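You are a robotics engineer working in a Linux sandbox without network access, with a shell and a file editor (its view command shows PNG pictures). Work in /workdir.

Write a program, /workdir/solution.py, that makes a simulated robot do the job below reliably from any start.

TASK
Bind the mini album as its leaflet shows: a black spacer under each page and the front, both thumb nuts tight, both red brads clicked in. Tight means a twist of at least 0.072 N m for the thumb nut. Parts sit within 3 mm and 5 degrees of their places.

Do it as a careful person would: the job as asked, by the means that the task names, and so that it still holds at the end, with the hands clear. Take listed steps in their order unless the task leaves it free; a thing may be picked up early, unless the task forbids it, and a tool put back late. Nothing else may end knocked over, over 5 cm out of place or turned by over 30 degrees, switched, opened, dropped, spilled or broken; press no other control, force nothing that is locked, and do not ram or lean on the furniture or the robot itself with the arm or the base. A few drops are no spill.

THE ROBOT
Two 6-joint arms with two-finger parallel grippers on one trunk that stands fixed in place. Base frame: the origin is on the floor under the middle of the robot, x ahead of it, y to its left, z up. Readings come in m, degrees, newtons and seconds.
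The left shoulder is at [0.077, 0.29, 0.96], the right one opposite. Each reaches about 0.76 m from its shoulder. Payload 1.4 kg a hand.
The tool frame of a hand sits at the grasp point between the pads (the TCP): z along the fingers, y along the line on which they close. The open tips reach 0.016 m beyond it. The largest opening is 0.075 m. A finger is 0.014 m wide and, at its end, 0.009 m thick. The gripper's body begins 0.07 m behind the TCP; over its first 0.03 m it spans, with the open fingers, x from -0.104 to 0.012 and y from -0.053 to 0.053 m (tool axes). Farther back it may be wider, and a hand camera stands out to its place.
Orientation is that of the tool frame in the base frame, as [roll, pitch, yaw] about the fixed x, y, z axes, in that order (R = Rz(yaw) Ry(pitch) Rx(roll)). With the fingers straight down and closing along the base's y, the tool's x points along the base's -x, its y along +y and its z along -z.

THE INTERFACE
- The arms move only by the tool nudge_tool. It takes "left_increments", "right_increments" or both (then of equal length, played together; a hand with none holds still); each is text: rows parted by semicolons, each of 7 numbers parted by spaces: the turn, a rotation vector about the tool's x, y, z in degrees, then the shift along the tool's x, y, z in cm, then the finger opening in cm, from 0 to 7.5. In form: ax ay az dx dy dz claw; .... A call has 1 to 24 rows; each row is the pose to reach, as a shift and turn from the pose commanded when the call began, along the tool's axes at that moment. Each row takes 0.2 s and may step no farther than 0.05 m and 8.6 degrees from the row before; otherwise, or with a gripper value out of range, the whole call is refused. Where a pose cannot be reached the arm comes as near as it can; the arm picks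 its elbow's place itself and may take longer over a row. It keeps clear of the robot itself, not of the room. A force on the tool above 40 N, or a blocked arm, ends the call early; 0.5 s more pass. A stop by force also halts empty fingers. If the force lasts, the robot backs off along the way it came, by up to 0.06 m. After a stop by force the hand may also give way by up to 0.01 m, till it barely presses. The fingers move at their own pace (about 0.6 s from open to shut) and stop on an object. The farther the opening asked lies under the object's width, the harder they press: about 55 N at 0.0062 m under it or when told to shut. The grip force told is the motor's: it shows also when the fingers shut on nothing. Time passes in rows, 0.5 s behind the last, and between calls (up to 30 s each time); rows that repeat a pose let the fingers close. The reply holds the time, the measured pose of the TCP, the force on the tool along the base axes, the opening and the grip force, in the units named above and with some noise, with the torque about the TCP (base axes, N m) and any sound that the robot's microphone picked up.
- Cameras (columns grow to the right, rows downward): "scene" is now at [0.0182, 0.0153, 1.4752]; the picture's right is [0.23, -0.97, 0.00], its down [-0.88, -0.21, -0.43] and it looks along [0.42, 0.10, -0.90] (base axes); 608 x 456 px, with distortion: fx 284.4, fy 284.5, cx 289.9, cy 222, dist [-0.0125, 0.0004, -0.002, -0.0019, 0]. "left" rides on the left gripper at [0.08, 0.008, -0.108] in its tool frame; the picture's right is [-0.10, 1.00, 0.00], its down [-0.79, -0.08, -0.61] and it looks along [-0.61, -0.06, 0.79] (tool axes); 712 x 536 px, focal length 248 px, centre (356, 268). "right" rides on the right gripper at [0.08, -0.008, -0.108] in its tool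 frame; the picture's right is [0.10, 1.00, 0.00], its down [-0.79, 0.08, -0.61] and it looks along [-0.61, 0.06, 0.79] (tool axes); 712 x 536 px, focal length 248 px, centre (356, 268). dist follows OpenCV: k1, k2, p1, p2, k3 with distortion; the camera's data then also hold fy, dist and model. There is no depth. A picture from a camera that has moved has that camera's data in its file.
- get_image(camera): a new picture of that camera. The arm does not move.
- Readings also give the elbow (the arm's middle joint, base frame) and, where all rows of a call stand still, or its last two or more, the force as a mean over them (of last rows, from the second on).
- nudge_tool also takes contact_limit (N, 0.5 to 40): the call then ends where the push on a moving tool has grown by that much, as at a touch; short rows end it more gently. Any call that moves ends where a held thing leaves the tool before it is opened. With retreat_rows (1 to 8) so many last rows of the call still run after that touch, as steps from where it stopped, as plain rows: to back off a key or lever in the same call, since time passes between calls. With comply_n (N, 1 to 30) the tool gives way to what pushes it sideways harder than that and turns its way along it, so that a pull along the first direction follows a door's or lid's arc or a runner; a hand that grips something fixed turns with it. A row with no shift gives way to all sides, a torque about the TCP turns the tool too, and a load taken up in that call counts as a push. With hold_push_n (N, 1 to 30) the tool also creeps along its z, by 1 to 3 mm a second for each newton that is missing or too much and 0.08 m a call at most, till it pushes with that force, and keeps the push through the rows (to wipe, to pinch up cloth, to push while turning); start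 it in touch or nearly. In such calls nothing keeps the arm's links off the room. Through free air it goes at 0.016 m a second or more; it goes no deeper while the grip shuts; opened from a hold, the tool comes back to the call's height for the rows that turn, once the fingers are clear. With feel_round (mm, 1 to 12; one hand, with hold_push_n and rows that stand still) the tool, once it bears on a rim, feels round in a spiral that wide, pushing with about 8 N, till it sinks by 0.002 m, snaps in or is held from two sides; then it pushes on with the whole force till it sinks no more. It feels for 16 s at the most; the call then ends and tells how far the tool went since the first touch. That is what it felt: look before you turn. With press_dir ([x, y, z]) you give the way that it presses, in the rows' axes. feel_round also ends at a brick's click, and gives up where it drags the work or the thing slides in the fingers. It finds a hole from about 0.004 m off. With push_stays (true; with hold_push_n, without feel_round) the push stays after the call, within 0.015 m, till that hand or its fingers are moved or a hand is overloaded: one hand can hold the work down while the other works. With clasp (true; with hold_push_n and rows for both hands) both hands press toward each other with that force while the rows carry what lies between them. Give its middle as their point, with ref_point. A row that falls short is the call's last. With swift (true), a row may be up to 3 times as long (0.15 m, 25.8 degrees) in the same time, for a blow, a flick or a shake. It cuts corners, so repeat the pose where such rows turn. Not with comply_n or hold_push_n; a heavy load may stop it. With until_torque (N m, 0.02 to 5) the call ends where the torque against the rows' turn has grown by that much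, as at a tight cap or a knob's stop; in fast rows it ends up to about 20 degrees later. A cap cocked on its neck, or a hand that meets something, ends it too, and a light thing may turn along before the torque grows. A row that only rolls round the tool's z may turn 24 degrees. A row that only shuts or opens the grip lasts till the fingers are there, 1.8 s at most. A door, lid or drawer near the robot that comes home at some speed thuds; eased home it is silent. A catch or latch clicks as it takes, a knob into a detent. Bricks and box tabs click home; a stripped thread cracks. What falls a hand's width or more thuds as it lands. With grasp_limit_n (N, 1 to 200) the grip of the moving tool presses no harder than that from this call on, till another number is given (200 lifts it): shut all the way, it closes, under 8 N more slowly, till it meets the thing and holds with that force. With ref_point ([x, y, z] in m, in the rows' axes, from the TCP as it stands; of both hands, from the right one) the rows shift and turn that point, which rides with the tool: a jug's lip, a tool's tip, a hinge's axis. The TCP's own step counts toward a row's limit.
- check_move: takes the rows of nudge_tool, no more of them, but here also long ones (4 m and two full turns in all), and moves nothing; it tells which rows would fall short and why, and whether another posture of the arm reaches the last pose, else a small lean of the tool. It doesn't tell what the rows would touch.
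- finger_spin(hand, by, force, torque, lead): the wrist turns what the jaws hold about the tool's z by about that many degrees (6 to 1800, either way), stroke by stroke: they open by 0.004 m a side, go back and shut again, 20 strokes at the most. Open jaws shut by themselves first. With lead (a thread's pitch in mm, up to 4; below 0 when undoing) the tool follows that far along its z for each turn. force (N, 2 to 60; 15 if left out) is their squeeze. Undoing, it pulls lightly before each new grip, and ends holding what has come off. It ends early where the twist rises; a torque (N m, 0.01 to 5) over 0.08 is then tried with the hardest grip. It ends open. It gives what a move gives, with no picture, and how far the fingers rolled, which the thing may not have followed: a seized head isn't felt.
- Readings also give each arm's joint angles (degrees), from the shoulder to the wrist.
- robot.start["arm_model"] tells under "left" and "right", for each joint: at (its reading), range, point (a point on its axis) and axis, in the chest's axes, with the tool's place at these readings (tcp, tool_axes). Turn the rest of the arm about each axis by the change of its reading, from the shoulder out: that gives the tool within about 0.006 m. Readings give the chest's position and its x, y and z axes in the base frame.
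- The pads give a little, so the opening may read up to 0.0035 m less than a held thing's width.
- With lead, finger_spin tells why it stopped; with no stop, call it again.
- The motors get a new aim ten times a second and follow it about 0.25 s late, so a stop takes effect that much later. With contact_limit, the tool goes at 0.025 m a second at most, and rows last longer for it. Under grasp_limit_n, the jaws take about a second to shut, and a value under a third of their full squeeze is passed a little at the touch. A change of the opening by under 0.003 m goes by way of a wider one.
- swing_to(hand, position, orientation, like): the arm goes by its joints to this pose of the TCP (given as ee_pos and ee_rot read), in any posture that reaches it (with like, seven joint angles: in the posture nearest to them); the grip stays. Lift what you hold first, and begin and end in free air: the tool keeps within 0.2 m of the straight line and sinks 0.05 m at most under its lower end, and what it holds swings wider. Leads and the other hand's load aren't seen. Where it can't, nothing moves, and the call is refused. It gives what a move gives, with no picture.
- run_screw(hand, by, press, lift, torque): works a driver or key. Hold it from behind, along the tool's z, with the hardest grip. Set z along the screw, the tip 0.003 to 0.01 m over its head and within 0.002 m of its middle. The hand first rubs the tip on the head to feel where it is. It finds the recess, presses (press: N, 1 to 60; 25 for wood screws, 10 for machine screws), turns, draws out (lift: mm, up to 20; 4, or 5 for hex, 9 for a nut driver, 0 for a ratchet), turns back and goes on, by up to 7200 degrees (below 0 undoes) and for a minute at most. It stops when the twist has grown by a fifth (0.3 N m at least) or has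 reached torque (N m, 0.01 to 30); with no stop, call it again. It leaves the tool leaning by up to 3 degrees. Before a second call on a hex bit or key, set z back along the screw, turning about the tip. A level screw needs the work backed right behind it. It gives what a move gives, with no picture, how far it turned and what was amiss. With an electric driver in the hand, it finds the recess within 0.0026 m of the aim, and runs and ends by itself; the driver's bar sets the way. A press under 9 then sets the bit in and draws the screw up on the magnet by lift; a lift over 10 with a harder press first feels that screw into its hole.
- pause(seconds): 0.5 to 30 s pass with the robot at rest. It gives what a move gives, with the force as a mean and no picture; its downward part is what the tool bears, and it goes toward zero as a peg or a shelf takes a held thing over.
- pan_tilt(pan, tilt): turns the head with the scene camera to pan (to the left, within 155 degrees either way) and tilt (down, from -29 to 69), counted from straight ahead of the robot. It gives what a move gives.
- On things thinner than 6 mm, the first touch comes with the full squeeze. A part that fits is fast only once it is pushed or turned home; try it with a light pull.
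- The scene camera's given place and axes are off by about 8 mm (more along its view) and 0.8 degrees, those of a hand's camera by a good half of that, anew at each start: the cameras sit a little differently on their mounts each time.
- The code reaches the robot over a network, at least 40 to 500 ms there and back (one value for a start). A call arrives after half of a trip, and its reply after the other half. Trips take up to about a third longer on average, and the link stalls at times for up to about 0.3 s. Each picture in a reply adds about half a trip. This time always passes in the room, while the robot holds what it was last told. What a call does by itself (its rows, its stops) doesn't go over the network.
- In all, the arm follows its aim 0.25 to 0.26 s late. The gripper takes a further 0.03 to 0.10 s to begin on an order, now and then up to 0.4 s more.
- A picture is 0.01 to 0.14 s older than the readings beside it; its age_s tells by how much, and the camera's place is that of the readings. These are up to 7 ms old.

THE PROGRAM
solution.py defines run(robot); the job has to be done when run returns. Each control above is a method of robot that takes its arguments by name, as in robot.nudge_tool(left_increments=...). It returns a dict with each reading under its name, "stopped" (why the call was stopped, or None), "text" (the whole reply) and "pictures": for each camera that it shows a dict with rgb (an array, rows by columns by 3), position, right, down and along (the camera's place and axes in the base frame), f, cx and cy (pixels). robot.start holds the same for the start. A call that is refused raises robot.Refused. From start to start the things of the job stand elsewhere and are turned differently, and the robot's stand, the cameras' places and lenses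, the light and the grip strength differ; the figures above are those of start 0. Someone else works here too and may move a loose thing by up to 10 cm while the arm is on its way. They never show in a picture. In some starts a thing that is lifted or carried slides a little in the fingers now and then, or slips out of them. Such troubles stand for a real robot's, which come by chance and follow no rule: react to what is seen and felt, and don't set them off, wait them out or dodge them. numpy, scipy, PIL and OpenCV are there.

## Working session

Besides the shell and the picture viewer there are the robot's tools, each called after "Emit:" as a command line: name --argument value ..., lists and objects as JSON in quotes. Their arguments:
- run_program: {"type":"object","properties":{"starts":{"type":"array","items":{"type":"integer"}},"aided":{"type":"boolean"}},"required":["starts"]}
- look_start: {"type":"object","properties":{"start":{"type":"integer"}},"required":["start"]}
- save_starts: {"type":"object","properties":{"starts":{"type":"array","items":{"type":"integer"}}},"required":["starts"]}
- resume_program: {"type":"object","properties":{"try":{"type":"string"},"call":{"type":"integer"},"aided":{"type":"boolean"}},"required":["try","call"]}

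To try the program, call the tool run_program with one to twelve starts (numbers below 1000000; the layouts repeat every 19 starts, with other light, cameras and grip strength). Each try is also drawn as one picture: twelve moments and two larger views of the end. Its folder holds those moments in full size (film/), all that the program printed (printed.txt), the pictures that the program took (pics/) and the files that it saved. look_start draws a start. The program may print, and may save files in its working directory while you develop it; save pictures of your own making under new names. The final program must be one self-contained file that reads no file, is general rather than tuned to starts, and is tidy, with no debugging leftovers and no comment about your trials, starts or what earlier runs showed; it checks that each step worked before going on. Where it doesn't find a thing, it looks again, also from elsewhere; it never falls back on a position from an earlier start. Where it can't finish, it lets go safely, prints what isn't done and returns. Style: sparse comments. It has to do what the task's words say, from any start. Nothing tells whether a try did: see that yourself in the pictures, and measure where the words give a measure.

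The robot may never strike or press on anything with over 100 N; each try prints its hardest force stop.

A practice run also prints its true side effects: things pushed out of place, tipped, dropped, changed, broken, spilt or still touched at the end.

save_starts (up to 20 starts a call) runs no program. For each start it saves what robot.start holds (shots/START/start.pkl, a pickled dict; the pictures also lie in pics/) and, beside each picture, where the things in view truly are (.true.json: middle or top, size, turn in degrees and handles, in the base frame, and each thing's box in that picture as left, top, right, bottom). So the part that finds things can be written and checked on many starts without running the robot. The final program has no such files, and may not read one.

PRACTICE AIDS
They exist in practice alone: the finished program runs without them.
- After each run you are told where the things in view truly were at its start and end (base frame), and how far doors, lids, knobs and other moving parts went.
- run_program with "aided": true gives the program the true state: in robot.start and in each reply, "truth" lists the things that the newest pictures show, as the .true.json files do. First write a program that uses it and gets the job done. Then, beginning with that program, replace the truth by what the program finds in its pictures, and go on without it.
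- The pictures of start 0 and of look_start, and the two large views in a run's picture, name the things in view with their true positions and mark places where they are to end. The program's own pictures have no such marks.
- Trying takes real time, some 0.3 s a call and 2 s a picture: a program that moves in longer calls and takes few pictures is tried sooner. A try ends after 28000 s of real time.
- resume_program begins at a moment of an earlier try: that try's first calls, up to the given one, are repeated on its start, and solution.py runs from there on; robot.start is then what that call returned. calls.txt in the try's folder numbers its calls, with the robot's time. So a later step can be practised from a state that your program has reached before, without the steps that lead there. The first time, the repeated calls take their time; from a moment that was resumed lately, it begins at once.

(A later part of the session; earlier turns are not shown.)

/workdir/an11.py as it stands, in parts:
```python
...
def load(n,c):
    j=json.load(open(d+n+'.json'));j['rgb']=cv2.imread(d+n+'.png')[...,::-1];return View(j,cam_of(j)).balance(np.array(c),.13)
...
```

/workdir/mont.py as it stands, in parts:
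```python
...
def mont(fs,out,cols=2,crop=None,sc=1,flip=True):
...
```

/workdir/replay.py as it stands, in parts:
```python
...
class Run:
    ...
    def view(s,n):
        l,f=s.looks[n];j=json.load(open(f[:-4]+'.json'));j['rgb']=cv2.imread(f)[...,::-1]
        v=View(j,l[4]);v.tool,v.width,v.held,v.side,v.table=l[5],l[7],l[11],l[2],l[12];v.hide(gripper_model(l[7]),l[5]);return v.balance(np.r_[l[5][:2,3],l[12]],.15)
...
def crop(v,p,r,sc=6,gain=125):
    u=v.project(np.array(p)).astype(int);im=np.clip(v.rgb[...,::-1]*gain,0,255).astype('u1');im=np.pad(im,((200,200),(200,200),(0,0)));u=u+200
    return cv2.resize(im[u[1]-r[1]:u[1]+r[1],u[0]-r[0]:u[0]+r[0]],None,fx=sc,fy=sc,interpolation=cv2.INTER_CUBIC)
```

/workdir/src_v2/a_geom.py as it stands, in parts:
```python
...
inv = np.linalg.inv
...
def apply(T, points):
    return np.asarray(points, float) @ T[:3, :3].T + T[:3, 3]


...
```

```bash
cd /workdir && cat src/d_task.py
```

```text
# ---------------------------------------------------------------- the job

PAGES = ('blue', 'red', 'cream', 'green')       # the leaflet's order, from the back up
HALF_TURN = level((0, 0, 0), np.pi)
ALL_ROUND = np.arange(0, 360, 6) * DEG
BITE = 5.5 * MM                                 # how far the fingertips reach below a sheet's top face
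SHOULDER = -9.5 * MM                            # where a post's thread ends, from its tip
GOOD = .72                                      # share of an outline that has to be found
BLOCK, PIN = 10 * MM, 6 * MM                    # height of the brads' block, length of their pins


def above(T, height):
    return moved(T, (0, 0, height))


def apart(A, B):
    return norm((A - B)[:2, 3])


def lowest(hand):
    return apply(hand, np.array(box(-6, 6, 0, 0, TIP, TIP)) * MM)[:, 2].min()


def grip_pose(ahead, heading, tilt, height):
    """The hand in a thing's frame, its fingertips so far ahead of the middle and reaching down to a height."""
    hand = hand_pose((0, 0, 0), heading, tilt)
    tips = apply(hand, (0, 0, TIP * MM))
    return moved(hand, (ahead * np.cos(heading) - tips[0], ahead * np.sin(heading) - tips[1], height - lowest(hand)))


class Part:
    def __init__(self, name, shapes, width):
        self.name, self.shapes, self.width = name, shapes, width * MM
        self.opening = min(self.width + 18 * MM, OPEN)
        self.T = None
        self.barred = []


class Sheet(Part):
    """A flat part that goes on the posts."""

    def __init__(self, name, shapes, width, thickness):
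        super().__init__(name, shapes, width)
        self.thickness = thickness * MM
        self.strip = name == 'spacer'
        self.holes = np.array([(s * HOLE_X, 0 if self.strip else HOLE_Y, -thickness) for s in (-1, 1)]) * MM

    def grips(self, _):
        """Ways to hold it clear of the rails it lies on, each with its cost."""
        for heading in (0, np.pi):
            for tilt in (15, 20, 25, 30, 35) if self.strip else (-15, -10, 0, 10, 15, 20, 25, 30):
                for offset in (0,) if self.strip else (0, -12, 12, -48, 48):
                    yield abs(tilt - 10) * .4 + abs(offset) * .4 + 8 * (offset > 20), grip_pose(offset * MM, heading, tilt * DEG, -BITE)


class Knob(Part):
    """A nut or a brad; its frame is in the middle of the face that it stands on."""

    def __init__(self, name, shapes, width, place, foot, clear):
        super().__init__(name, shapes, width)
        self.place, self.foot, self.clear = np.array(place) * MM, foot, clear
        self.doubt, self.upright = None, False

    def put(self, T, across, up):
        self.T, self.doubt = level(T[:3, 3], 0), np.diag([across, across, up]) ** 2

    def grips(self, bearing):
        for tilt in (0,) if self.upright else (0, 15, 20, 25, 30, 35, 40, 44, 47, 50, 52):
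            for aside in (0, -20, 20):
                ahead = 3 * MM if tilt else 0
                yield tilt * .5 + abs(aside) * .1, grip_pose(ahead, bearing + aside * DEG, tilt * DEG, self.clear)


class Job:
    def __init__(self, robot):
        self.robot = robot
        self.arms = [Arm(robot, 'right'), Arm(robot, 'left')]
        self.album = self.table = None
        self.stack, self.height = back_model(), 0.0
        self.vacant = []
        self.todo = []
        for name in PAGES + ('front',):
            sheet = (front_model(), 2 * HALF_WIDTH, COVER) if name == 'front' else (page_model(name), 2 * HALF_WIDTH, CARD)
            self.todo += [Sheet('spacer', spacer_model(), 16, STRIP), Sheet(name, *sheet)]
        self.todo += [Knob('nut', nut_model(), 18, (s * HOLE_X, HOLE_Y), 0, 3 * MM) for s in (-1, 1)]
        self.todo += [Knob('brad', brad_model(), 14.4, (s * BRAD_X, BRAD_Y), BLOCK, 1.5 * MM) for s in (-1, 1)]
        self.fitted = []

    # ------------------------------------------------------------ getting about

    def travel(self, arm, target):
        safe = self.album[2, 3] + (68 + 12 * (self.height > 28 * MM)) * MM
        if apart(arm.tool(), target) > 30 * MM or norm(turn_of(inv(arm.tool()) @ target)) > 15 * DEG:
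            arm.rise(safe)
            high = above(target, max(safe - target[2, 3], 0))
            arm.go(target if arm.solve(high) is None else high, 12 * MM)
        arm.go(target)

    def park(self, arm):
        if not arm.parked:
            if self.album is not None:
                arm.rise(self.album[2, 3] + 110 * MM)
            arm.go(arm.chest @ hand_pose((.25, .37 if arm.side == 'left' else -.37, .04), 0), 20 * MM)
            arm.parked = True

    def use(self, arm):
        for other in self.arms:
            if other is not arm:
                self.park(other)
        arm.parked = False

    def plan(self, part, start, goals):
        """The cheapest way to carry a part from start to one of the goals: cost, arm, grip and goal."""
        def ease(T):
            return min(arm.ease(above(T @ grip, h), part.opening) for h in (0, 55 * MM))

        best = None
        options = [(cost + 6 * arm.parked, arm, grip) for arm in self.arms for cost, grip in part.grips(arm.bearing(start))]
        for cost, arm, grip in sorted(options, key=lambda option: option[0]):
            if best and cost + 4 > best[0]:
                break
            first = ease(start)
            if first < 3 or any(arm is other and np.allclose(start @ grip, T, atol=.03) for other, T in part.barred):
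                continue
            for goal in goals:
                room = min(first, ease(goal))
                if room > 3 and (best is None or cost + 200 / room < best[0]):
                    best = cost + 200 / room, arm, grip, goal
        return best

    # ------------------------------------------------------------ looking

    def overview(self):
        for arm in self.arms:
            self.park(arm)
        picture = self.robot.get_image(camera='scene')['pictures']['scene']
        view = View(picture, camera_of(picture))
        view.hide([shape(box(0, PLATE_EDGE / MM, -400, 400, PLATE_TOP / MM, PLATE_TOP / MM), 'black')], self.arms[0].chest, 3)
        for arm in self.arms:
            view.hide([shape(box(-110, 110, -70, 70, -250, 20), 'black')], arm.tool())
        return view

    def find_album(self):
        view = self.overview()
        middle = self.arms[0].chest[:3, 3] + (.42, 0, -.2)
        view.balance(middle, .25)
        starts = [search(view, self.stack, middle + (0, 0, z), .22, ALL_ROUND[::2], step=3 * MM)[0][1] for z in (-.04, 0, .04)]
        found = best_of(fit(view, self.stack, T @ flip, spread(15, 30, .3, 5), (5, 4, 3, 3, 2, 1.5))
                        for T in starts for flip in (np.eye(4), HALF_TURN))
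        if found.score < .5:
            raise Trouble('the album is not in view')
        self.album = level(found.T[:3, 3], yaw_of(found.T))
        self.table = self.album[2, 3] - HOLDER_DEPTH * MM
        self.survey(view)

    def survey(self, view=None):
        """Where the loose sheets lie, by the scene camera."""
        view = (view or self.overview()).balance(self.album[:3, 3], .25)
        view.hide(back_model()[:1], self.album)
        view.hide(self.stack[1:], self.album)
        for name in ('front',) + PAGES + ('spacer',):
            alike = [part for part in self.todo if part.name == name]
            if alike:
                found = search(view, alike[0].shapes, self.album[:3, 3], .4, ALL_ROUND, len(alike), apart=38 * MM)
                for sheet, (score, T) in zip(alike, sorted(found, key=lambda f: -f[1][0, 3])):
                    sheet.T = T if score > .12 else None
                    view.hide(sheet.shapes[:1], T)

    def album_model(self):
        return self.stack + [s for s in posts(self.height / MM) if not any(
            norm(s.points.mean(0)[:2] - knob.place) < MM for knob in self.fitted)] + sum(
            (placed(knob.shapes, self.seat(knob)) for knob in self.fitted), [])

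    def calibrate(self, arm):
        """Views of the album from several sides tell the arm's errors."""
        def match(view, flip, shift):
            found = measure(view, self.album_model(), moved(self.album @ flip, shift), 50 * MM)
            for lift in (18, -18, 36, -36):
                if found.score < GOOD + .1:
                    guess = moved(self.album @ flip, shift + (0, 0, lift * MM))
                    found = best_of([found, measure(view, self.album_model(), guess, 50 * MM)])
            return found

        self.use(arm)
        arm.claw = OPEN
        bearing = arm.bearing(self.album)
        views = []
        for ahead, aside, height, turn, tilt in ((0, 0, 120, 0, 0), (-20, 40, 90, 75, 15), (60, 0, 95, 0, 25),
                                                 (-20, -40, 90, -75, 15), (-40, 0, 85, 0, 0)):
            spot = apply(level(self.album[:3, 3], bearing), np.array([ahead, aside, height]) * MM)
            arm.go(hand_pose(spot, bearing + turn * DEG, tilt * DEG), 15 * MM)
            views.append(arm.look(self.table))
        flips = (np.eye(4),) if any(a.calibrated for a in self.arms) else (np.eye(4), HALF_TURN)
        first = best_of(match(views[0], flip, np.zeros(3)) for flip in flips)
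        shift = (first.T - self.album)[:3, 3] * (first.score > GOOD)
        trials = [[match(view, flip, shift) for view in views] for flip in flips]
        side = int(np.argmax([sum(f.score for f in fits) for fits in trials]))
        good = [(view, found) for view, found in zip(views, trials[side]) if found.score > GOOD]
        if len(good) < 3 or not arm.seat_camera(views):
            raise Trouble('the %s camera does not make out the album' % arm.side)
        self.album = self.album @ flips[side]
        for view, found in good:
            arm.forget(0)
            arm.learn(view, found, self.album)
        arm.calibrated = True

    def sight_album(self, arm, view):
        found = measure(view, self.album_model(), self.album)
        if found.score < GOOD and found.seen > 250:
            found = best_of([found, measure(view, self.album_model(), self.album, 15 * MM, 4)])
        good = found.score > GOOD - .1 and (found.seen > 250 or norm((found.T - self.album)[:3, 3]) < 4 * MM)
        if good:
            arm.learn(view, found, self.album)
        return good

    def sight(self, arm, sheet, radii):
        view = arm.look(self.table)
        if self.height:
            view.hide(self.album_model(), self.album)
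        for radius, turn in radii:
            flips = (np.eye(4),) if sheet.strip or not radius else (np.eye(4), HALF_TURN)
            found = best_of(measure(view, sheet.shapes, sheet.T @ flip, radius, turn) for flip in flips)
            if found.score > GOOD and found.seen > 80:
                sheet.T = found.T
                return True
        return False

    def sight_held(self, arm, part):
        """Measures how the part sits in the fingers, and gives the view with the part masked."""
        view = arm.look(self.table)
        if abs(arm.width - part.width) > 5 * MM:
            raise Trouble('the %s is not in the fingers' % part.name)
        guess = arm.tool() @ arm.held
        if isinstance(part, Knob):
            found = fit(view, part.shapes, guess, spread(.25, 2, .5, .1), (7, 5, 4, 3, 2, 1.5))
        else:
            found = measure(view, part.shapes, guess)
            if found.score < GOOD + .1:
                starts = [guess @ pose((x * MM, 0, 0), (0, a * DEG, 0)) for x in (-6, 0, 6) for a in (-12, -6, 0, 6, 12)]
                found = best_of([found] + [measure(view, part.shapes, T) for T in starts])
            if found.score < GOOD - .1:
                raise Trouble('the %s is not seen in the fingers' % part.name)
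            arm.held = inv(arm.tool()) @ found.T
        view.hide(part.shapes, found.T)
        return view

    def check(self, arm, part):
        return self.sight_album(arm, self.sight_held(arm, part))

    # ------------------------------------------------------------ the sheets

    def seat(self, part):
        if isinstance(part, Knob):
            return pose((*part.place, self.height))
        return pose((0, HOLE_Y * MM - part.holes[0, 1], self.height + part.thickness))

    def take(self, arm, sheet, grip):
        """Picks a sheet up; False if it does not lie as it was thought to."""
        self.use(arm)
        arm.claw = sheet.opening
        self.travel(arm, above(sheet.T @ grip, 45 * MM))
        before = sheet.T
        if not self.sight(arm, sheet, ((22 * MM, 12), (130 * MM, 90))):
            sheet.T = None
            return False
        if apart(before, sheet.T) > 30 * MM or abs(wrap(yaw_of(before) - yaw_of(sheet.T))) > 15 * DEG:
            return False
        arm.go(above(sheet.T @ grip, 14 * MM), 2 * MM, tries=2)
        before = sheet.T
        if not self.sight(arm, sheet, ((0, 0), (12 * MM, 8))) or apart(before, sheet.T) > 8 * MM:
            return False
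        self.reach(arm, sheet.T @ grip, 2.5 * MM, 2 * MM, .8 * MM)
        return self.seize(arm, sheet)

    def reach(self, arm, target, across, below, over):
        def there():
            off = (arm.tool() - target)[:3, 3]
            return norm(off[:2]) < across and -below < off[2] < over

        arm.go(target, tries=8, until=there)
        arm.relax()

    def seize(self, arm, part):
        arm.grip(0, 50)
        if abs(arm.width - part.width) > 4 * MM:
            arm.grip(part.opening)
            return False
        arm.held = inv(arm.tool()) @ part.T
        arm.held[1, 3] = 0
        return True

    def lift(self, arm):
        arm.go(above(arm.tool(), 12 * MM), tries=1, pace=8 * MM)

    def let_go(self, arm, part):
        arm.relax()
        arm.grip(part.width + 8 * MM)
        arm.held = None
        arm.go(above(arm.tool(), 25 * MM), tries=1, pace=12 * MM)

    def lay_down(self, arm, sheet, goal):
        arm.go(above(goal @ inv(arm.held), 12 * MM), 2 * MM, pace=20 * MM)
        self.sight_held(arm, sheet)
        self.reach(arm, goal @ inv(arm.held), 2 * MM, 2 * MM, MM)
        self.let_go(arm, sheet)
        sheet.T = goal

    def hole_offsets(self, arm, sheet):
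        """From the posts' tips to the underside of the holes."""
        holes = apply(inv(self.album) @ arm.tool() @ arm.held, sheet.holes)
        return holes[np.argsort(holes[:, 0])] - np.array([(s * HOLE_X, HOLE_Y, POST) for s in (-1, 1)]) * MM

    def sway(self, along, across):
        return self.album[:3, :2].T * [[along * MM], [across * MM]]

    def thread(self, arm, sheet, goal):
        """Brings the holes over the posts' tips and lowers the sheet down the posts."""
        def hand(gap, aside=0.0):
            shift = self.album[:3, :3] @ (0, aside, POST * MM - self.height + gap)
            return moved(goal, shift) @ inv(arm.held)

        def poised(within=MM):
            off = self.hole_offsets(arm, sheet)
            return norm(off[:, :2], axis=1).max() < within and off[:, 2].max() < 5 * MM

        def depths():
            return -self.hole_offsets(arm, sheet)[:, 2]

        def on_posts():
            return depths().min() > 2 * MM and poised(4 * MM)

        self.travel(arm, hand(14 * MM, (-12 if sheet.strip else -22) * MM))
        self.check(arm, sheet)
        for _ in range(4):
            for _ in range(3):
                arm.go(hand(3 * MM), tries=4, until=poised)
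                self.check(arm, sheet)
                if poised(1.3 * MM) or on_posts():
                    break
            for _ in range(3):
                if not on_posts() and np.ptp(depths()) < 7 * MM:
                    arm.press(hand(-5 * MM), self.sway(1.2, 1))
                    self.check(arm, sheet)
            if on_posts():
                break
            arm.go(above(arm.tool(), 8 * MM + max(depths().max(), 0)), tries=1, pace=8 * MM)
            self.check(arm, sheet)
        else:
            raise Trouble('the %s does not go on the posts' % sheet.name)
        floor = self.album[2, 3] + self.height + (STRIP * MM if sheet.strip else 0) + 1.2 * MM
        for _ in range(5):
            rest = floor - lowest(hand(0))
            gap = max(rest, self.height - POST * MM, SHOULDER - 6 * MM if depths().min() < 1.5 * MM - SHOULDER else -1)
            arm.press(hand(gap), self.sway(1, .5), rows=12)
            self.check(arm, sheet)
            if depths().min() > -max(rest, self.height - POST * MM) - 3 * MM or np.ptp(depths()) > 10 * MM:
                break
        self.let_go(arm, sheet)

    def gaps(self, arm, sheet, goal):
        """How high a sheet hangs over its place at each post; None if it is not seen on them."""
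        view = arm.look(self.table)
        starts = [goal] + [above(goal, lift * MM) @ pose(turn=(0, a * DEG, 0)) for lift, a in ((6, 0), (4, 5), (4, -5), (14, 0))]
        fits = []
        for T in starts:
            if not fits or fits[0].score < GOOD + .1:
                fits.append(fit(view, sheet.shapes, T, spread(1, 5, 3, .5), (8, 6, 4, 3, 2, 1.5)))
        found = best_of(fits)
        relative = inv(view.camera) @ found.T
        view.hide(sheet.shapes, found.T)
        self.sight_album(arm, view)
        if found.score < GOOD - .15:
            return None
        holes = apply(inv(self.album) @ view.camera @ relative, sheet.holes)
        return holes[np.argsort(holes[:, 0]), 2] - self.height

    def pat(self, arm, place, force, sway=(0, 0)):
        """Bears down with the shut fingertips on a point given in the album's frame."""
        spot = level(apply(self.album, place), 0)
        headings = yaw_of(self.album) + np.arange(4) * np.pi / 2
        hand = max((spot @ grip_pose(0, heading, 0, 0) for heading in headings), key=lambda T: arm.ease(T, 0))
        arm.claw = 0
        self.travel(arm, above(hand, 15 * MM))
        self.sight_album(arm, arm.look(self.table))
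        self.reach(arm, above(hand, 3 * MM), 1.5 * MM, 3 * MM, 2 * MM)
        arm.press(hand, self.sway(*sway), force)
        arm.relax()
        arm.claw = 40 * MM
        arm.go(above(hand, 30 * MM), tries=1, pace=12 * MM)

    def settle(self, arm, sheet, goal):
        """Sees that a sheet has slid all the way down, and presses it down if not."""
        for again in range(4):
            gaps = self.gaps(arm, sheet, goal)
            if gaps is not None and gaps.max() < 2 * MM:
                return
            gaps = np.zeros(2) if gaps is None else gaps
            x = np.clip((gaps[1] - gaps[0]) * 4, -20 * MM, 20 * MM)
            self.pat(self.arms[0] if not self.arms[0].parked else arm, (x, HOLE_Y * MM, self.height + sheet.thickness + max(gaps.mean(), 0)), 4, (1.5, 1))
        print('not home', sheet.name)

    def bind(self, sheet):
        seat = self.album @ self.seat(sheet)
        goals = [seat, seat @ HALF_TURN] if sheet.strip else [seat]
        if sheet.T is None:
            self.survey()
            return False
        way = self.plan(sheet, sheet.T, goals)
        direct = way is not None
        if not direct or way[0] > 50:
            stops = [T @ flip for T in self.vacant if .05 < apart(T, sheet.T) < .15 for flip in (np.eye(4), HALF_TURN)]
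            onward = [self.plan(sheet, T, goals) for T in stops]
            detour = self.plan(sheet, sheet.T, [T for T, then in zip(stops, onward) if then and then[0] < 50])
            if detour:
                way, direct = detour, False
        if way is None:
            raise Trouble('the %s lies out of reach' % sheet.name)
        _, arm, grip, goal = way
        try:
            if not self.take(arm, sheet, grip):
                return False
        except Trouble:
            sheet.barred.append((arm, sheet.T @ grip))
            raise
        place = sheet.T
        self.lift(arm)
        if not direct:
            self.lay_down(arm, sheet, goal)
            return False
        self.thread(arm, sheet, goal)
        self.settle(arm, sheet, goal)
        if not sheet.strip:
            self.vacant.append(place)
        self.stack = self.stack + placed(sheet.shapes, self.seat(sheet), .5)
        self.height += sheet.thickness
        return True

    # ------------------------------------------------------------ the whole

    def recover(self, part):
        for arm in self.arms:
            if arm.held is not None and abs(arm.width - part.width) < 5 * MM:
                self.travel(arm, above(part.T @ inv(arm.held), 30 * MM))
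                self.lay_down(arm, part, part.T)
            elif arm.held is not None:
                arm.held = part.T = None
            if not arm.parked:
                arm.rise(self.album[2, 3] + 80 * MM)

    def work(self):
        if self.album is None:
            self.find_album()
            for arm in reversed(self.arms):
                self.calibrate(arm)
        steps = dict(nut=self.screw_on, brad=self.click_in)
        while self.todo:
            part = self.todo[0]
            for _ in range(6):
                try:
                    if steps.get(part.name, self.bind)(part):
                        break
                except Trouble as trouble:
                    print(trouble)
                    try:
                        self.recover(part)
                    except Trouble as trouble:
                        print(trouble)
            else:
                raise Trouble('the %s is not fitted' % part.name)
            self.todo.pop(0)
        for arm in self.arms:
            self.park(arm)
```

```bash
cd /workdir && cat src/e_knobs.py
```

```text
    # ------------------------------------------------------------ nuts and brads

    def scout(self, knob):
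        """Looks over the table for a loose nut or brad."""
        def on_block(T):
            rgb, seen = view.sample(view.project(apply(T, np.array(lathe(0, 0, [(11, 0), (13, 0)])) * MM))[None])
            return np.mean(norm(tone(rgb) - TONES['pine'], axis=-1) < 2.5) > .15

        arm = self.arms[0]
        self.use(arm)
        arm.claw = OPEN
        bearing = arm.bearing(self.album)
        middle = self.table + knob.foot + 6 * MM
        for ahead, aside, turn in ((60, -40, -15), (40, 20, 30), (0, -80, -50), (-60, 0, 0)):
            spot = apply(level(self.album[:3, 3], bearing), np.array([ahead, aside, 110]) * MM)
            self.travel(arm, hand_pose(spot, bearing + turn * DEG, 10 * DEG))
            view = arm.look(self.table)
            view.hide(self.album_model(), self.album, 4)
            found = search(view, knob.shapes, np.r_[spot[:2], middle], .36, [0], 6)
            fits = [fit(view, knob.shapes, above(T, -6 * MM), spread(6, 2, .5, .1), (6, 4, 3, 2, 1.5))
                    for score, T in found if score > .25]
            fits = [f for f in fits if f.score > .45 and (not knob.foot or on_block(f.T))]
            if fits:
                knob.put(min(fits, key=lambda f: norm(f.T[:2, 3] - arm.points[0, :2])).T, 10 * MM, 3 * MM)
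                return

    def sight_knob(self, arm, knob, radius=0.0):
        """Refines a knob's place by one more view; a view tells its direction well and its distance poorly."""
        view = arm.look(self.table)
        if apart(knob.T, self.album) < 60 * MM:
            hidden = view.hidden.copy()
            view.hide(knob.shapes, knob.T, 5)
            self.sight_album(arm, view)
            view.hidden = hidden
        else:
            view.hide(self.album_model(), self.album)
        guess = knob.T
        if radius:
            guess = above(search(view, knob.shapes, knob.T[:3, 3] + (0, 0, 6 * MM), radius, [0])[0][1], -6 * MM)
        found = fit(view, knob.shapes, guess, spread(5, 5, .3, .1), (10, 8, 6, 4, 3, 2, 1.5))
        if found.score < .45:
            return False
        ray = found.T[:3, 3] + (0, 0, 6 * MM) - view.camera[:3, 3]
        noise = np.outer(ray, ray) * .025 ** 2 + np.eye(3) * (.3 * MM) ** 2
        doubt = knob.doubt + np.eye(3) * (.4 * MM) ** 2
        gain = doubt @ inv(doubt + noise)
        knob.T, knob.doubt = moved(knob.T, gain @ (found.T - knob.T)[:3, 3]), doubt - gain @ doubt
        return True

    def take_knob(self, arm, knob, grip):
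        self.use(arm)
        arm.claw = knob.opening
        for height, radius in ((45, 25), (18, 0), (7, 0)):
            self.travel(arm, above(knob.T @ grip, height * MM))
            if not self.sight_knob(arm, knob, radius * MM):
                knob.T = None
                return False
            if radius and knob.foot and len(self.todo) > 1:
                self.sight_fellow(arm, knob, self.todo[1])
        self.reach(arm, knob.T @ grip, 1.2 * MM, MM, MM)
        self.sight_knob(arm, knob)
        if arm.miss(knob.T @ grip) > 1.6 * MM:
            self.reach(arm, knob.T @ grip, 1.2 * MM, MM, MM)
        return self.seize(arm, knob)

    def sight_fellow(self, arm, brad, other):
        """Finds the other brad in the same block."""
        view = arm.look(self.table)
        view.hide(brad.shapes, brad.T, 4)
        score, T = search(view, other.shapes, brad.T[:3, 3] + (0, 0, 6 * MM), 65 * MM, [0])[0]
        found = fit(view, other.shapes, above(T, -6 * MM), spread(5, .5, .3, .1), (8, 6, 4, 3, 2, 1.5))
        if score > .25 and found.score > .6:
            other.put(found.T, 6 * MM, 2 * MM)

    def tow(self, arm, brad, other):
        """Draws the block nearer by the brad in the fingers, if the other one stands too far out."""
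        outward = np.r_[other.T[:2, 3] - arm.points[0, :2], 0]
        for shift in np.arange(0, 45, 5) * MM:
            way = -outward / norm(outward) * shift
            plan = self.plan(other, moved(other.T, way), [self.album @ self.seat(other)])
            if plan and lean_of(plan[2]) > np.pi - 48 * DEG:
                break
        if shift > 10 * MM:
            before = arm.tool()
            arm.press(before, force=2, rows=5)
            arm.press(moved(before, way), force=2)
            arm.relax()
            way = (arm.tool() - before)[:3, 3] * (1, 1, 0)
            brad.T = moved(brad.T, way)
            other.put(moved(other.T, way), 10 * MM, 2 * MM)

    def fetch(self, knob, place):
        """Picks a knob up so that it can be set on a place; gives the arm and the knob's pose there."""
        if knob.T is None:
            self.scout(knob)
            return None
        goals = [level(place[:3, 3], turn * DEG) for turn in (0, 30, -30)]
        way = self.plan(knob, knob.T, goals)
        if way is None:
            raise Trouble('the %s lies out of reach' % knob.name)
        _, arm, grip, goal = way
        if not self.take_knob(arm, knob, grip):
            return None
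        if knob.foot and len(self.todo) > 1 and self.todo[1].T is not None:
            self.tow(arm, knob, self.todo[1])
        self.lift(arm)
        return arm, goal

    def offset(self, arm, goal):
        return (arm.tool() @ arm.held - goal)[:3, 3]

    def poise(self, arm, knob, goal):
        def near(within=.7 * MM):
            off = self.offset(arm, goal)
            return norm(off[:2]) < within and abs(off[2]) < 2 * MM

        for _ in range(3):
            arm.go(goal @ inv(arm.held), tries=6, until=near)
            self.check(arm, knob)
            if near(MM):
                break

    def screw_on(self, nut):
        seat = self.album @ self.seat(nut)
        label = self.album @ pose((0, -8 * MM, self.height))
        got = self.fetch(nut, label)
        if not got:
            return False
        arm, goal = got
        if lean_of(arm.held) < np.pi - 4 * DEG:
            self.travel(arm, above(goal, 12 * MM) @ inv(arm.held))
            self.check(arm, nut)
            arm.go(above(goal, 3 * MM) @ inv(arm.held), 1.5 * MM)
            self.check(arm, nut)
            arm.press(goal @ inv(arm.held), force=1, rows=6)
            nut.put(level(np.r_[(arm.tool() @ arm.held)[:2, 3], label[2, 3]], 0), 1.5 * MM, .3 * MM)
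            self.let_go(arm, nut)
            nut.upright = True
            return False
        goal = level(seat[:3, 3], yaw_of(goal))
        tip = POST * MM - self.height
        self.travel(arm, above(goal, tip + 12 * MM) @ inv(arm.held))
        self.check(arm, nut)
        self.poise(arm, nut, above(goal, tip + 2 * MM))
        arm.press(above(goal, tip - 2 * MM) @ inv(arm.held), self.sway(.8, .8), 1)
        self.check(arm, nut)
        arm.relax()
        for _ in range(7):
            arm.sense(self.robot.finger_spin(hand=arm.side, by=720, force=15, torque=.11, lead=.8))
            _p('SPUN', twist(inv(seat) @ arm.tool() @ arm.held) / _U, arm.width, arm.reply['right_wrist_force'], arm.reply['right_wrist_torque'])
            arm.claw = nut.opening
            arm.go(above(goal, tip + 3 * MM) @ inv(arm.held), 2 * MM)
            nut.put(above(seat, 4 * MM), .2 * MM, 4 * MM)
            self.sight_knob(arm, nut)
            self.reach(arm, above(goal, (nut.T - seat)[2, 3] + 1.5 * MM) @ inv(arm.held), MM, MM, MM)
        self.let_go(arm, nut)
        self.fitted.append(nut)
        return True

    def click_in(self, brad):
        seat = self.album @ self.seat(brad)
        got = self.fetch(brad, seat)
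        if not got:
            return False
        arm, goal = got
        self.travel(arm, above(goal, PIN + 12 * MM) @ inv(arm.held))
        self.check(arm, brad)
        for _ in range(4):
            self.poise(arm, brad, above(goal, PIN + 2.5 * MM))
            arm.press(above(goal, PIN - MM) @ inv(arm.held), self.sway(1, 1), 1.5, 24)
            self.check(arm, brad)
            if self.offset(arm, goal)[2] < PIN - 1.5 * MM:
                break
        for force in (4, 8, 14, 20):
            arm.press(goal @ inv(arm.held), force=force, rows=10)
            heard = arm.reply['text']
            self.check(arm, brad)
            if 'click' in heard:
                break
        self.let_go(arm, brad)
        brad.put(seat, .3 * MM, 4 * MM)
        self.sight_knob(arm, brad)
        if 'click' not in heard:
            self.pat(arm, (*brad.place, self.height + 10 * MM), 25)
            brad.put(seat, .3 * MM, 4 * MM)
            self.sight_knob(arm, brad)
        self.fitted.append(brad)
        return True


def run(robot):
    Job(robot).work()
```

```bash
cd /workdir && cat dims.py replay.py lib.py mont.py && ls runs | tail -20 && ls runs/012_start7 | head -20 && grep -n "front" runs/012_start7/trace.txt | head; cat an32.py | head -40
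```

```text
from lib import *
from scipy.sparse import lil_matrix
def sdist(u,e):
    h=cv2.convexHull(u.astype('f4'),returnPoints=False).ravel();a=u[h];t=np.roll(a,-1,0)-a
    k=norm(t,axis=1)>1e-6;a=a[k];t=t[k]
    n=t[:,::-1]*(1,-1)/norm(t,axis=1)[:,None];n*=np.sign(((a-u.mean(0))*n).sum(1))[:,None]
    return (e@n.T-(a*n).sum(1)).max(1)
def refine(build,P,items,its=3):
    # items: [view,T]
    keys=list(P);x=np.array([P[k] for k in keys],float);x0=x.copy()
    for it in range(its):
        m=build(**dict(zip(keys,x)));H=np.eye(len(x))*.3;g=.3*(x0-x);rs=[]
        ms=[build(**dict(zip(keys,x+.05*d))) for d in np.eye(len(x))]
        for I in items:
            v,T=I[:2];f=fit(v,m,T,spread(6,8,5,4) if len(I)<3 else I[2],(3,2,1.5));I[1]=f.T;C=inv(v.camera)@f.T
            E=[]
            for s,p,n in outline(v,m,C):
                if len(p)<3:continue
                u=v.pixels(apply(C,p));o,w=trace(v,s,u,n,2);E.append(([i for i,a in enumerate(m) if a is s][0],u+o[:,None]*n,w*s.weight))
            res=lambda mm,CC:np.concatenate([sdist(v.pixels(apply(CC,mm[i].points)),e) for i,e,w in E])
            r=res(m,C);w=np.concatenate([e[2] for e in E])*np.maximum(1-(r/2)**2,0)**2
            Jp=np.stack([res(m,C@pose(d[:3],d[3:]))-r for d in np.eye(6)*1e-5],1)/1e-5
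            Jx=np.stack([res(a,C)-r for a in ms],1)/.05
            A=Jp.T@(Jp*w[:,None])+np.diag((spread(6,8,5,4) if len(I)<3 else I[2])**-2.);B=Jp.T@(Jx*w[:,None])
            H+=Jx.T@(Jx*w[:,None])-B.T@inv(A)@B;g+=-Jx.T@(w*r)+B.T@inv(A)@(Jp.T@(w*r));rs.append(np.sqrt(np.average(r*r,weights=w)))
        x+=np.linalg.solve(H,g)
        print(round(np.mean(rs),3),{k:round(float(a),2) for k,a in zip(keys,x)})
    return dict(zip(keys,x))
from lib import *
import os
class Run:
    def __init__(s,d):
        s.d=d='runs/'+d;s.L=pickle.load(open(d+'/log.pkl','rb'));s.looks={}
        P=sorted([f for f in os.listdir(d+'/pics') if f.endswith('.png') and 'scene' not in f and not f.startswith('000')],key=lambda f:int(f.split('_')[0]))
        for l,f in zip([l for l in s.L if l[0]=='look'],P): s.looks[l[1]]=(l,d+'/pics/'+f)
    def view(s,n):
        l,f=s.looks[n];j=json.load(open(f[:-4]+'.json'));j['rgb']=cv2.imread(f)[...,::-1]
        v=View(j,l[4]);v.tool,v.width,v.held,v.side,v.table=l[5],l[7],l[11],l[2],l[12];v.hide(gripper_model(l[7]),l[5]);return v.balance(np.r_[l[5][:2,3],l[12]],.15)
    def fits(s,n,colour):
        F=[l for l in s.L if l[0]=='fit' and l[1]==n and l[2][0]==colour]
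        l=max(F,key=lambda l:l[5][2]);return s.looks[n][0][4]@inv(l[3])@l[5][0],l[5][2]
def crop(v,p,r,sc=6,gain=125):
    u=v.project(np.array(p)).astype(int);im=np.clip(v.rgb[...,::-1]*gain,0,255).astype('u1');im=np.pad(im,((200,200),(200,200),(0,0)));u=u+200
    return cv2.resize(im[u[1]-r[1]:u[1]+r[1],u[0]-r[0]:u[0]+r[0]],None,fx=sc,fy=sc,interpolation=cv2.INTER_CUBIC)
import glob,pickle,json
from scipy.optimize import least_squares
src=''.join(open(f).read() for f in sorted(glob.glob('/workdir/src/[a-y]_*.py')))
exec(compile(src,'sol','exec'))
np.set_printoptions(suppress=True,linewidth=200,precision=2)
from mont import mont
def cam_of(pic):
    T=np.eye(4);T[:3,:3]=Rotation.from_matrix(np.array([pic['right'],pic['down'],pic['along']]).T).as_matrix();T[:3,3]=pic['position'];return T
def draw(view,items,sc=3,pad=15):
    im=cv2.resize(np.clip(view.rgb[...,::-1]*125,0,255).astype('u1'),None,fx=sc,fy=sc,interpolation=cv2.INTER_CUBIC);U=[]
    hid=cv2.resize(view.hidden,None,fx=sc,fy=sc,interpolation=cv2.INTER_NEAREST)
    cv2.drawContours(im,cv2.findContours(hid,cv2.RETR_LIST,cv2.CHAIN_APPROX_NONE)[0],-1,(255,0,255),1)
    for shapes,T in items:
        C=inv(view.camera)@T
        for s,p,n in outline(view,shapes,C):
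            if len(p)<3: continue
            u=view.pixels(apply(C,p));o,w=trace(view,s,u,n,2);U.append(u)
            for a,b,c in zip(u,o,w): cv2.circle(im,tuple(np.round(((a+.5)*sc-.5)*4).astype(int)),3,(0,255,0) if c>.3 and abs(b)<1 else (0,0,255),-1,cv2.LINE_AA,2)
    if not U: return im[::sc,::sc]
    U=np.vstack(U);a=np.maximum(U.min(0)-pad,0).astype(int)*sc;b=(U.max(0)+pad).astype(int)*sc
    return im[a[1]:b[1],a[0]:b[0]]
import cv2,numpy as np,sys
def mont(fs,out,cols=2,crop=None,sc=1,flip=True):
    ims=[]
    for f in fs:
        a=cv2.imread(f) if isinstance(f,str) else f
        if flip and not (isinstance(f,str) and 'scene' in f): a=a[::-1,::-1]
        if crop: a=a[crop[1]:crop[3],crop[0]:crop[2]]
        a=cv2.resize(np.ascontiguousarray(a),None,fx=sc,fy=sc,interpolation=cv2.INTER_CUBIC if sc>=1 else cv2.INTER_AREA)
        if isinstance(f,str): cv2.putText(a,f.split('/')[-1][:-4],(4,14),0,.5,(0,255,255),1)
        ims.append(a)
    H=max(a.shape[0] for a in ims);W=max(a.shape[1] for a in ims)
    ims=[np.pad(a,((0,H-a.shape[0]),(0,W-a.shape[1]),(0,0))) for a in ims]
    while len(ims)%cols: ims.append(ims[0]*0)
    cv2.imwrite(out,np.vstack([np.hstack(ims[i:i+cols]) for i in range(0,len(ims),cols)]))
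006_start3
007_start0
007_start3
007_start9
008_start0
008_start9
009_start0
009_start12
009_start3
009_start7
010_start7
011_start3
012_start0
012_start11
012_start12
012_start18
012_start3
012_start4
012_start5
012_start7
calls.txt
film
film.png
log.pkl
o001.jpg
o006.jpg
o007.jpg
o012.jpg
o013.jpg
o014.jpg
o015.jpg
o016.jpg
o017.jpg
o018.jpg
o019.jpg
o020.jpg
o021.jpg
o022.jpg
o023.jpg
o024.jpg
14:      front [329.4 239.  763.9] yaw -36.0 lean 0.0
800:  769  bind ==== front call 451
801:  769   plan -> front cost 6 left grip [-3.  0. 11.] tilt 10
925:  904   bind TROUBLE the front does not go on the posts
926:  904  recover front
937:  922  bind ==== front call 523
938:  922   plan -> front cost 6 left grip [-3.  0. 11.] tilt 10
1066: 1057   bind TROUBLE the front does not go on the posts
1067: 1057  recover front
1078: 1080  bind ==== front call 599
from lib import *
class R: pass
r=R(); r.start=pickle.load(open('shots/11/start.pkl','rb')); a=Arm(r,'right')
print(a.points[0], a.low/DEG, a.high/DEG)
print([ (s,pickle.load(open('shots/%d/start.pkl'%s,'rb'))['head pan, tilt']) for s in range(19)])
for tilt in (40,44,47,50,52,55,60):
    out=[]
    for rr in np.arange(.64,.75,.002):
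        T=level((a.points[0,0]+rr*np.cos(.35),a.points[0,1]+rr*np.sin(.35),.755),0)@grip_pose(3*MM,.35,tilt*DEG,1.5*MM)
        q=a.solve(T)
        if q is not None: out.append((rr,q[2]/DEG,apply(T,CAMERA_BOX)[:,2].min()-.745))
    print(tilt,np.round(np.array(out[-6:])*(1000,1,1000)).tolist())
```

```bash
cd /workdir && python3 -c "
import json
for s in (0,11):
    import glob
    f=sorted(glob.glob('shots/%d/**/*scene*.true.json'%s,recursive=True))[0]
    d=json.load(open(f))
    for t in (d if isinstance(d,list) else d.get('things',d)):
        print(s, json.dumps(t)[:230])
" | head -70
```

```text
0 {"name": "spacer strip", "centre": [0.412, 0.16, 0.76], "size": [0.125, 0.016, 0.004], "yaw": 38.0, "tilt": 0, "foot_top_z": [0.758, 0.762], "box": [262, 183, 284, 219]}
0 {"name": "album page", "centre": [0.259, 0.115, 0.761], "size": [0.125, 0.058, 0.006], "yaw": -143.0, "tilt": 0, "foot_top_z": [0.758, 0.764], "box": [255, 229, 293, 279]}
0 {"name": "spacer strip", "centre": [0.441, 0.123, 0.76], "size": [0.125, 0.016, 0.004], "yaw": 38.0, "tilt": 0, "foot_top_z": [0.758, 0.762], "box": [276, 177, 300, 213]}
0 {"name": "album page", "centre": [0.59, -0.182, 0.761], "size": [0.125, 0.058, 0.006], "yaw": 58.0, "tilt": 0, "foot_top_z": [0.758, 0.764]}
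0 {"name": "spacer strip", "centre": [0.47, 0.086, 0.76], "size": [0.125, 0.016, 0.004], "yaw": 38.0, "tilt": 0, "foot_top_z": [0.758, 0.762], "box": [291, 173, 314, 207]}
0 {"name": "album page", "centre": [0.514, -0.134, 0.761], "size": [0.125, 0.058, 0.006], "yaw": 58.0, "tilt": 0, "foot_top_z": [0.758, 0.764], "box": [356, 173, 397, 211]}
0 {"name": "spacer strip", "centre": [0.498, 0.049, 0.76], "size": [0.125, 0.016, 0.004], "yaw": 38.0, "tilt": 0, "foot_top_z": [0.758, 0.762], "box": [306, 166, 329, 201]}
0 {"name": "album page", "centre": [0.206, 0.188, 0.761], "size": [0.125, 0.058, 0.006], "yaw": -143.0, "tilt": 0, "foot_top_z": [0.758, 0.764], "box": [223, 241, 257, 278]}
0 {"name": "spacer strip", "centre": [0.527, 0.012, 0.76], "size": [0.125, 0.016, 0.004], "yaw": 38.0, "tilt": 0, "foot_top_z": [0.758, 0.762], "box": [319, 161, 343, 196]}
0 {"name": "album front", "centre": [0.328, 0.275, 0.759], "size": [0.125, 0.058, 0.003], "yaw": -45.0, "tilt": 0, "foot_top_z": [0.758, 0.761], "box": [199, 199, 249, 237]}
0 {"name": "thumb nut", "centre": [0.578, -0.046, 0.752], "size": [0.018, 0.018, 0.014], "yaw": -148.0, "tilt": 0, "foot_top_z": [0.745, 0.758], "box": [348, 166, 355, 173]}
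0 {"name": "berry brad", "centre": [0.624, -0.009, 0.757], "size": [0.015, 0.015, 0.016], "yaw": -148.0, "tilt": 0, "foot_top_z": [0.749, 0.766], "box": [340, 151, 345, 157]}
0 {"name": "thumb nut", "centre": [0.683, -0.138, 0.752], "size": [0.018, 0.018, 0.014], "yaw": -134.0, "tilt": 0, "foot_top_z": [0.745, 0.758], "box": [382, 146, 389, 152]}
0 {"name": "berry brad", "centre": [0.65, -0.052, 0.757], "size": [0.015, 0.015, 0.016], "yaw": -148.0, "tilt": 0, "foot_top_z": [0.749, 0.766]}
0 {"name": "page rest", "centre": [0.233, 0.152, 0.751], "size": [0.16, 0.072, 0.013], "yaw": -53.0, "tilt": 0, "foot_top_z": [0.745, 0.758], "box": [224, 238, 292, 277]}
0 {"name": "album back", "centre": [0.377, -0.026, 0.778], "size": [0.125, 0.058, 0.042], "yaw": -45.0, "tilt": 0, "foot_top_z": [0.757, 0.799], "box": [310, 205, 359, 245]}
11 {"name": "spacer strip", "centre": [0.419, 0.136, 0.76], "size": [0.125, 0.016, 0.004], "yaw": 44.0, "tilt": 0, "foot_top_z": [0.758, 0.762], "box": [233, 189, 264, 219]}
11 {"name": "album page", "centre": [0.252, 0.111, 0.761], "size": [0.125, 0.058, 0.006], "yaw": -153.0, "tilt": 0, "foot_top_z": [0.758, 0.764], "box": [235, 234, 273, 282]}
11 {"name": "spacer strip", "centre": [0.451, 0.102, 0.76], "size": [0.125, 0.016, 0.004], "yaw": 44.0, "tilt": 0, "foot_top_z": [0.758, 0.762], "box": [245, 180, 277, 209]}
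11 {"name": "album page", "centre": [0.595, -0.194, 0.761], "size": [0.125, 0.058, 0.006], "yaw": 43.0, "tilt": 0, "foot_top_z": [0.758, 0.764]}
11 {"name": "spacer strip", "centre": [0.484, 0.068, 0.76], "size": [0.125, 0.016, 0.004], "yaw": 44.0, "tilt": 0, "foot_top_z": [0.758, 0.762], "box": [257, 171, 288, 199]}
11 {"name": "album page", "centre": [0.534, -0.128, 0.761], "size": [0.125, 0.058, 0.006], "yaw": 43.0, "tilt": 0, "foot_top_z": [0.758, 0.764], "box": [314, 158, 351, 189]}
11 {"name": "spacer strip", "centre": [0.516, 0.034, 0.76], "size": [0.125, 0.016, 0.004], "yaw": 44.0, "tilt": 0, "foot_top_z": [0.758, 0.762], "box": [268, 162, 300, 190]}
11 {"name": "album page", "centre": [0.21, 0.191, 0.761], "size": [0.125, 0.058, 0.006], "yaw": -153.0, "tilt": 0, "foot_top_z": [0.758, 0.764], "box": [204, 248, 239, 282]}
11 {"name": "spacer strip", "centre": [0.548, 0.0, 0.76], "size": [0.125, 0.016, 0.004], "yaw": 44.0, "tilt": 0, "foot_top_z": [0.758, 0.762], "box": [279, 154, 310, 181]}
11 {"name": "album front", "centre": [0.332, 0.254, 0.759], "size": [0.125, 0.058, 0.003], "yaw": -50.0, "tilt": 0, "foot_top_z": [0.758, 0.761], "box": [180, 211, 229, 252]}
11 {"name": "thumb nut", "centre": [0.618, -0.07, 0.752], "size": [0.018, 0.018, 0.014], "yaw": -150.0, "tilt": 0, "foot_top_z": [0.745, 0.758], "box": [313, 147, 319, 154]}
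11 {"name": "berry brad", "centre": [0.698, -0.014, 0.757], "size": [0.015, 0.015, 0.016], "yaw": -128.0, "tilt": 0, "foot_top_z": [0.749, 0.766]}
11 {"name": "thumb nut", "centre": [0.622, 0.015, 0.752], "size": [0.018, 0.018, 0.014], "yaw": -125.0, "tilt": 0, "foot_top_z": [0.745, 0.758], "box": [287, 147, 292, 154]}
11 {"name": "berry brad", "centre": [0.737, -0.045, 0.757], "size": [0.015, 0.015, 0.016], "yaw": -128.0, "tilt": 0, "foot_top_z": [0.749, 0.766]}
11 {"name": "cover rest", "centre": [0.332, 0.254, 0.751], "size": [0.07, 0.072, 0.013], "yaw": 40.0, "tilt": 0, "foot_top_z": [0.745, 0.758], "box": [189, 216, 223, 248]}
11 {"name": "album back", "centre": [0.377, -0.026, 0.778], "size": [0.125, 0.058, 0.042], "yaw": -45.0, "tilt": 0, "foot_top_z": [0.757, 0.799], "box": [281, 196, 326, 237]}
```

```bash
cd /workdir && cat > an33.py <<'EOF'
from replay import *
from dims import refine
items=[]
for d in ('012_start7','012_start5','012_start0','012_start3','012_start4','012_start11'):
    r=Run(d)
    ns=sorted({l[1] for l in r.L if l[0]=='fit' and l[2]==('black',7) and l[1] in r.looks})
    ns=ns[:7]
    for n in ns:
        F=[l for l in r.L if l[0]=='fit' and l[1]==n and l[2]==('black',7)]
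        l=max(F,key=lambda l:l[5][2])
        if l[5][2]<.7: continue
        v=r.view(n); T=v.camera@inv(l[3])@l[5][0]
        items.append([v,T]); print(d,n,round(l[5][2],2),l[5][3],v.side,v.held is not None)
pickle.dump([(v.picture,v.camera,v.hidden,v.rgb,T) for v,T in items],open('/tmp/front.pkl','wb'))
v,T=items[1]
ims=[crop(v,apply(T,(0,0,0)),(150,110),3)[::-1,::-1] for v,T in (items[0],items[1],items[2],items[9])]
mont(ims,'v/a.png',2,flip=False)
EOF
python3 an33.py
```

```text
012_start7 149 0.85 446 left False
012_start7 150 0.83 477 left False
012_start7 151 0.81 448 left True
012_start7 152 0.81 449 left True
012_start7 153 0.81 449 left True
012_start7 154 0.8 449 left True
012_start7 155 0.78 449 left True
012_start5 27 0.81 463 left False
012_start5 28 0.78 502 left False
012_start5 29 0.8 479 left True
012_start5 30 0.81 479 left True
012_start5 31 0.81 479 left True
012_start5 32 0.78 475 left True
012_start5 33 0.77 474 left True
012_start0 197 0.87 445 left False
012_start0 198 0.87 467 left False
012_start0 199 0.81 440 left True
012_start0 200 0.82 440 left True
012_start0 201 0.78 435 left True
012_start0 202 0.78 435 left True
012_start0 203 0.76 434 left True
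012_start3 142 0.9 449 left False
012_start3 143 0.86 471 left False
012_start3 144 0.82 450 left True
012_start3 145 0.84 449 left True
012_start3 146 0.83 450 left True
012_start3 147 0.83 449 left True
012_start3 148 0.83 449 left True
012_start11 32 0.87 471 left False
012_start11 33 0.87 508 left False
012_start11 34 0.8 470 left True
012_start11 35 0.8 471 left True
012_start11 36 0.77 471 left True
012_start11 37 0.77 470 left True
012_start11 38 0.76 482 left True
```

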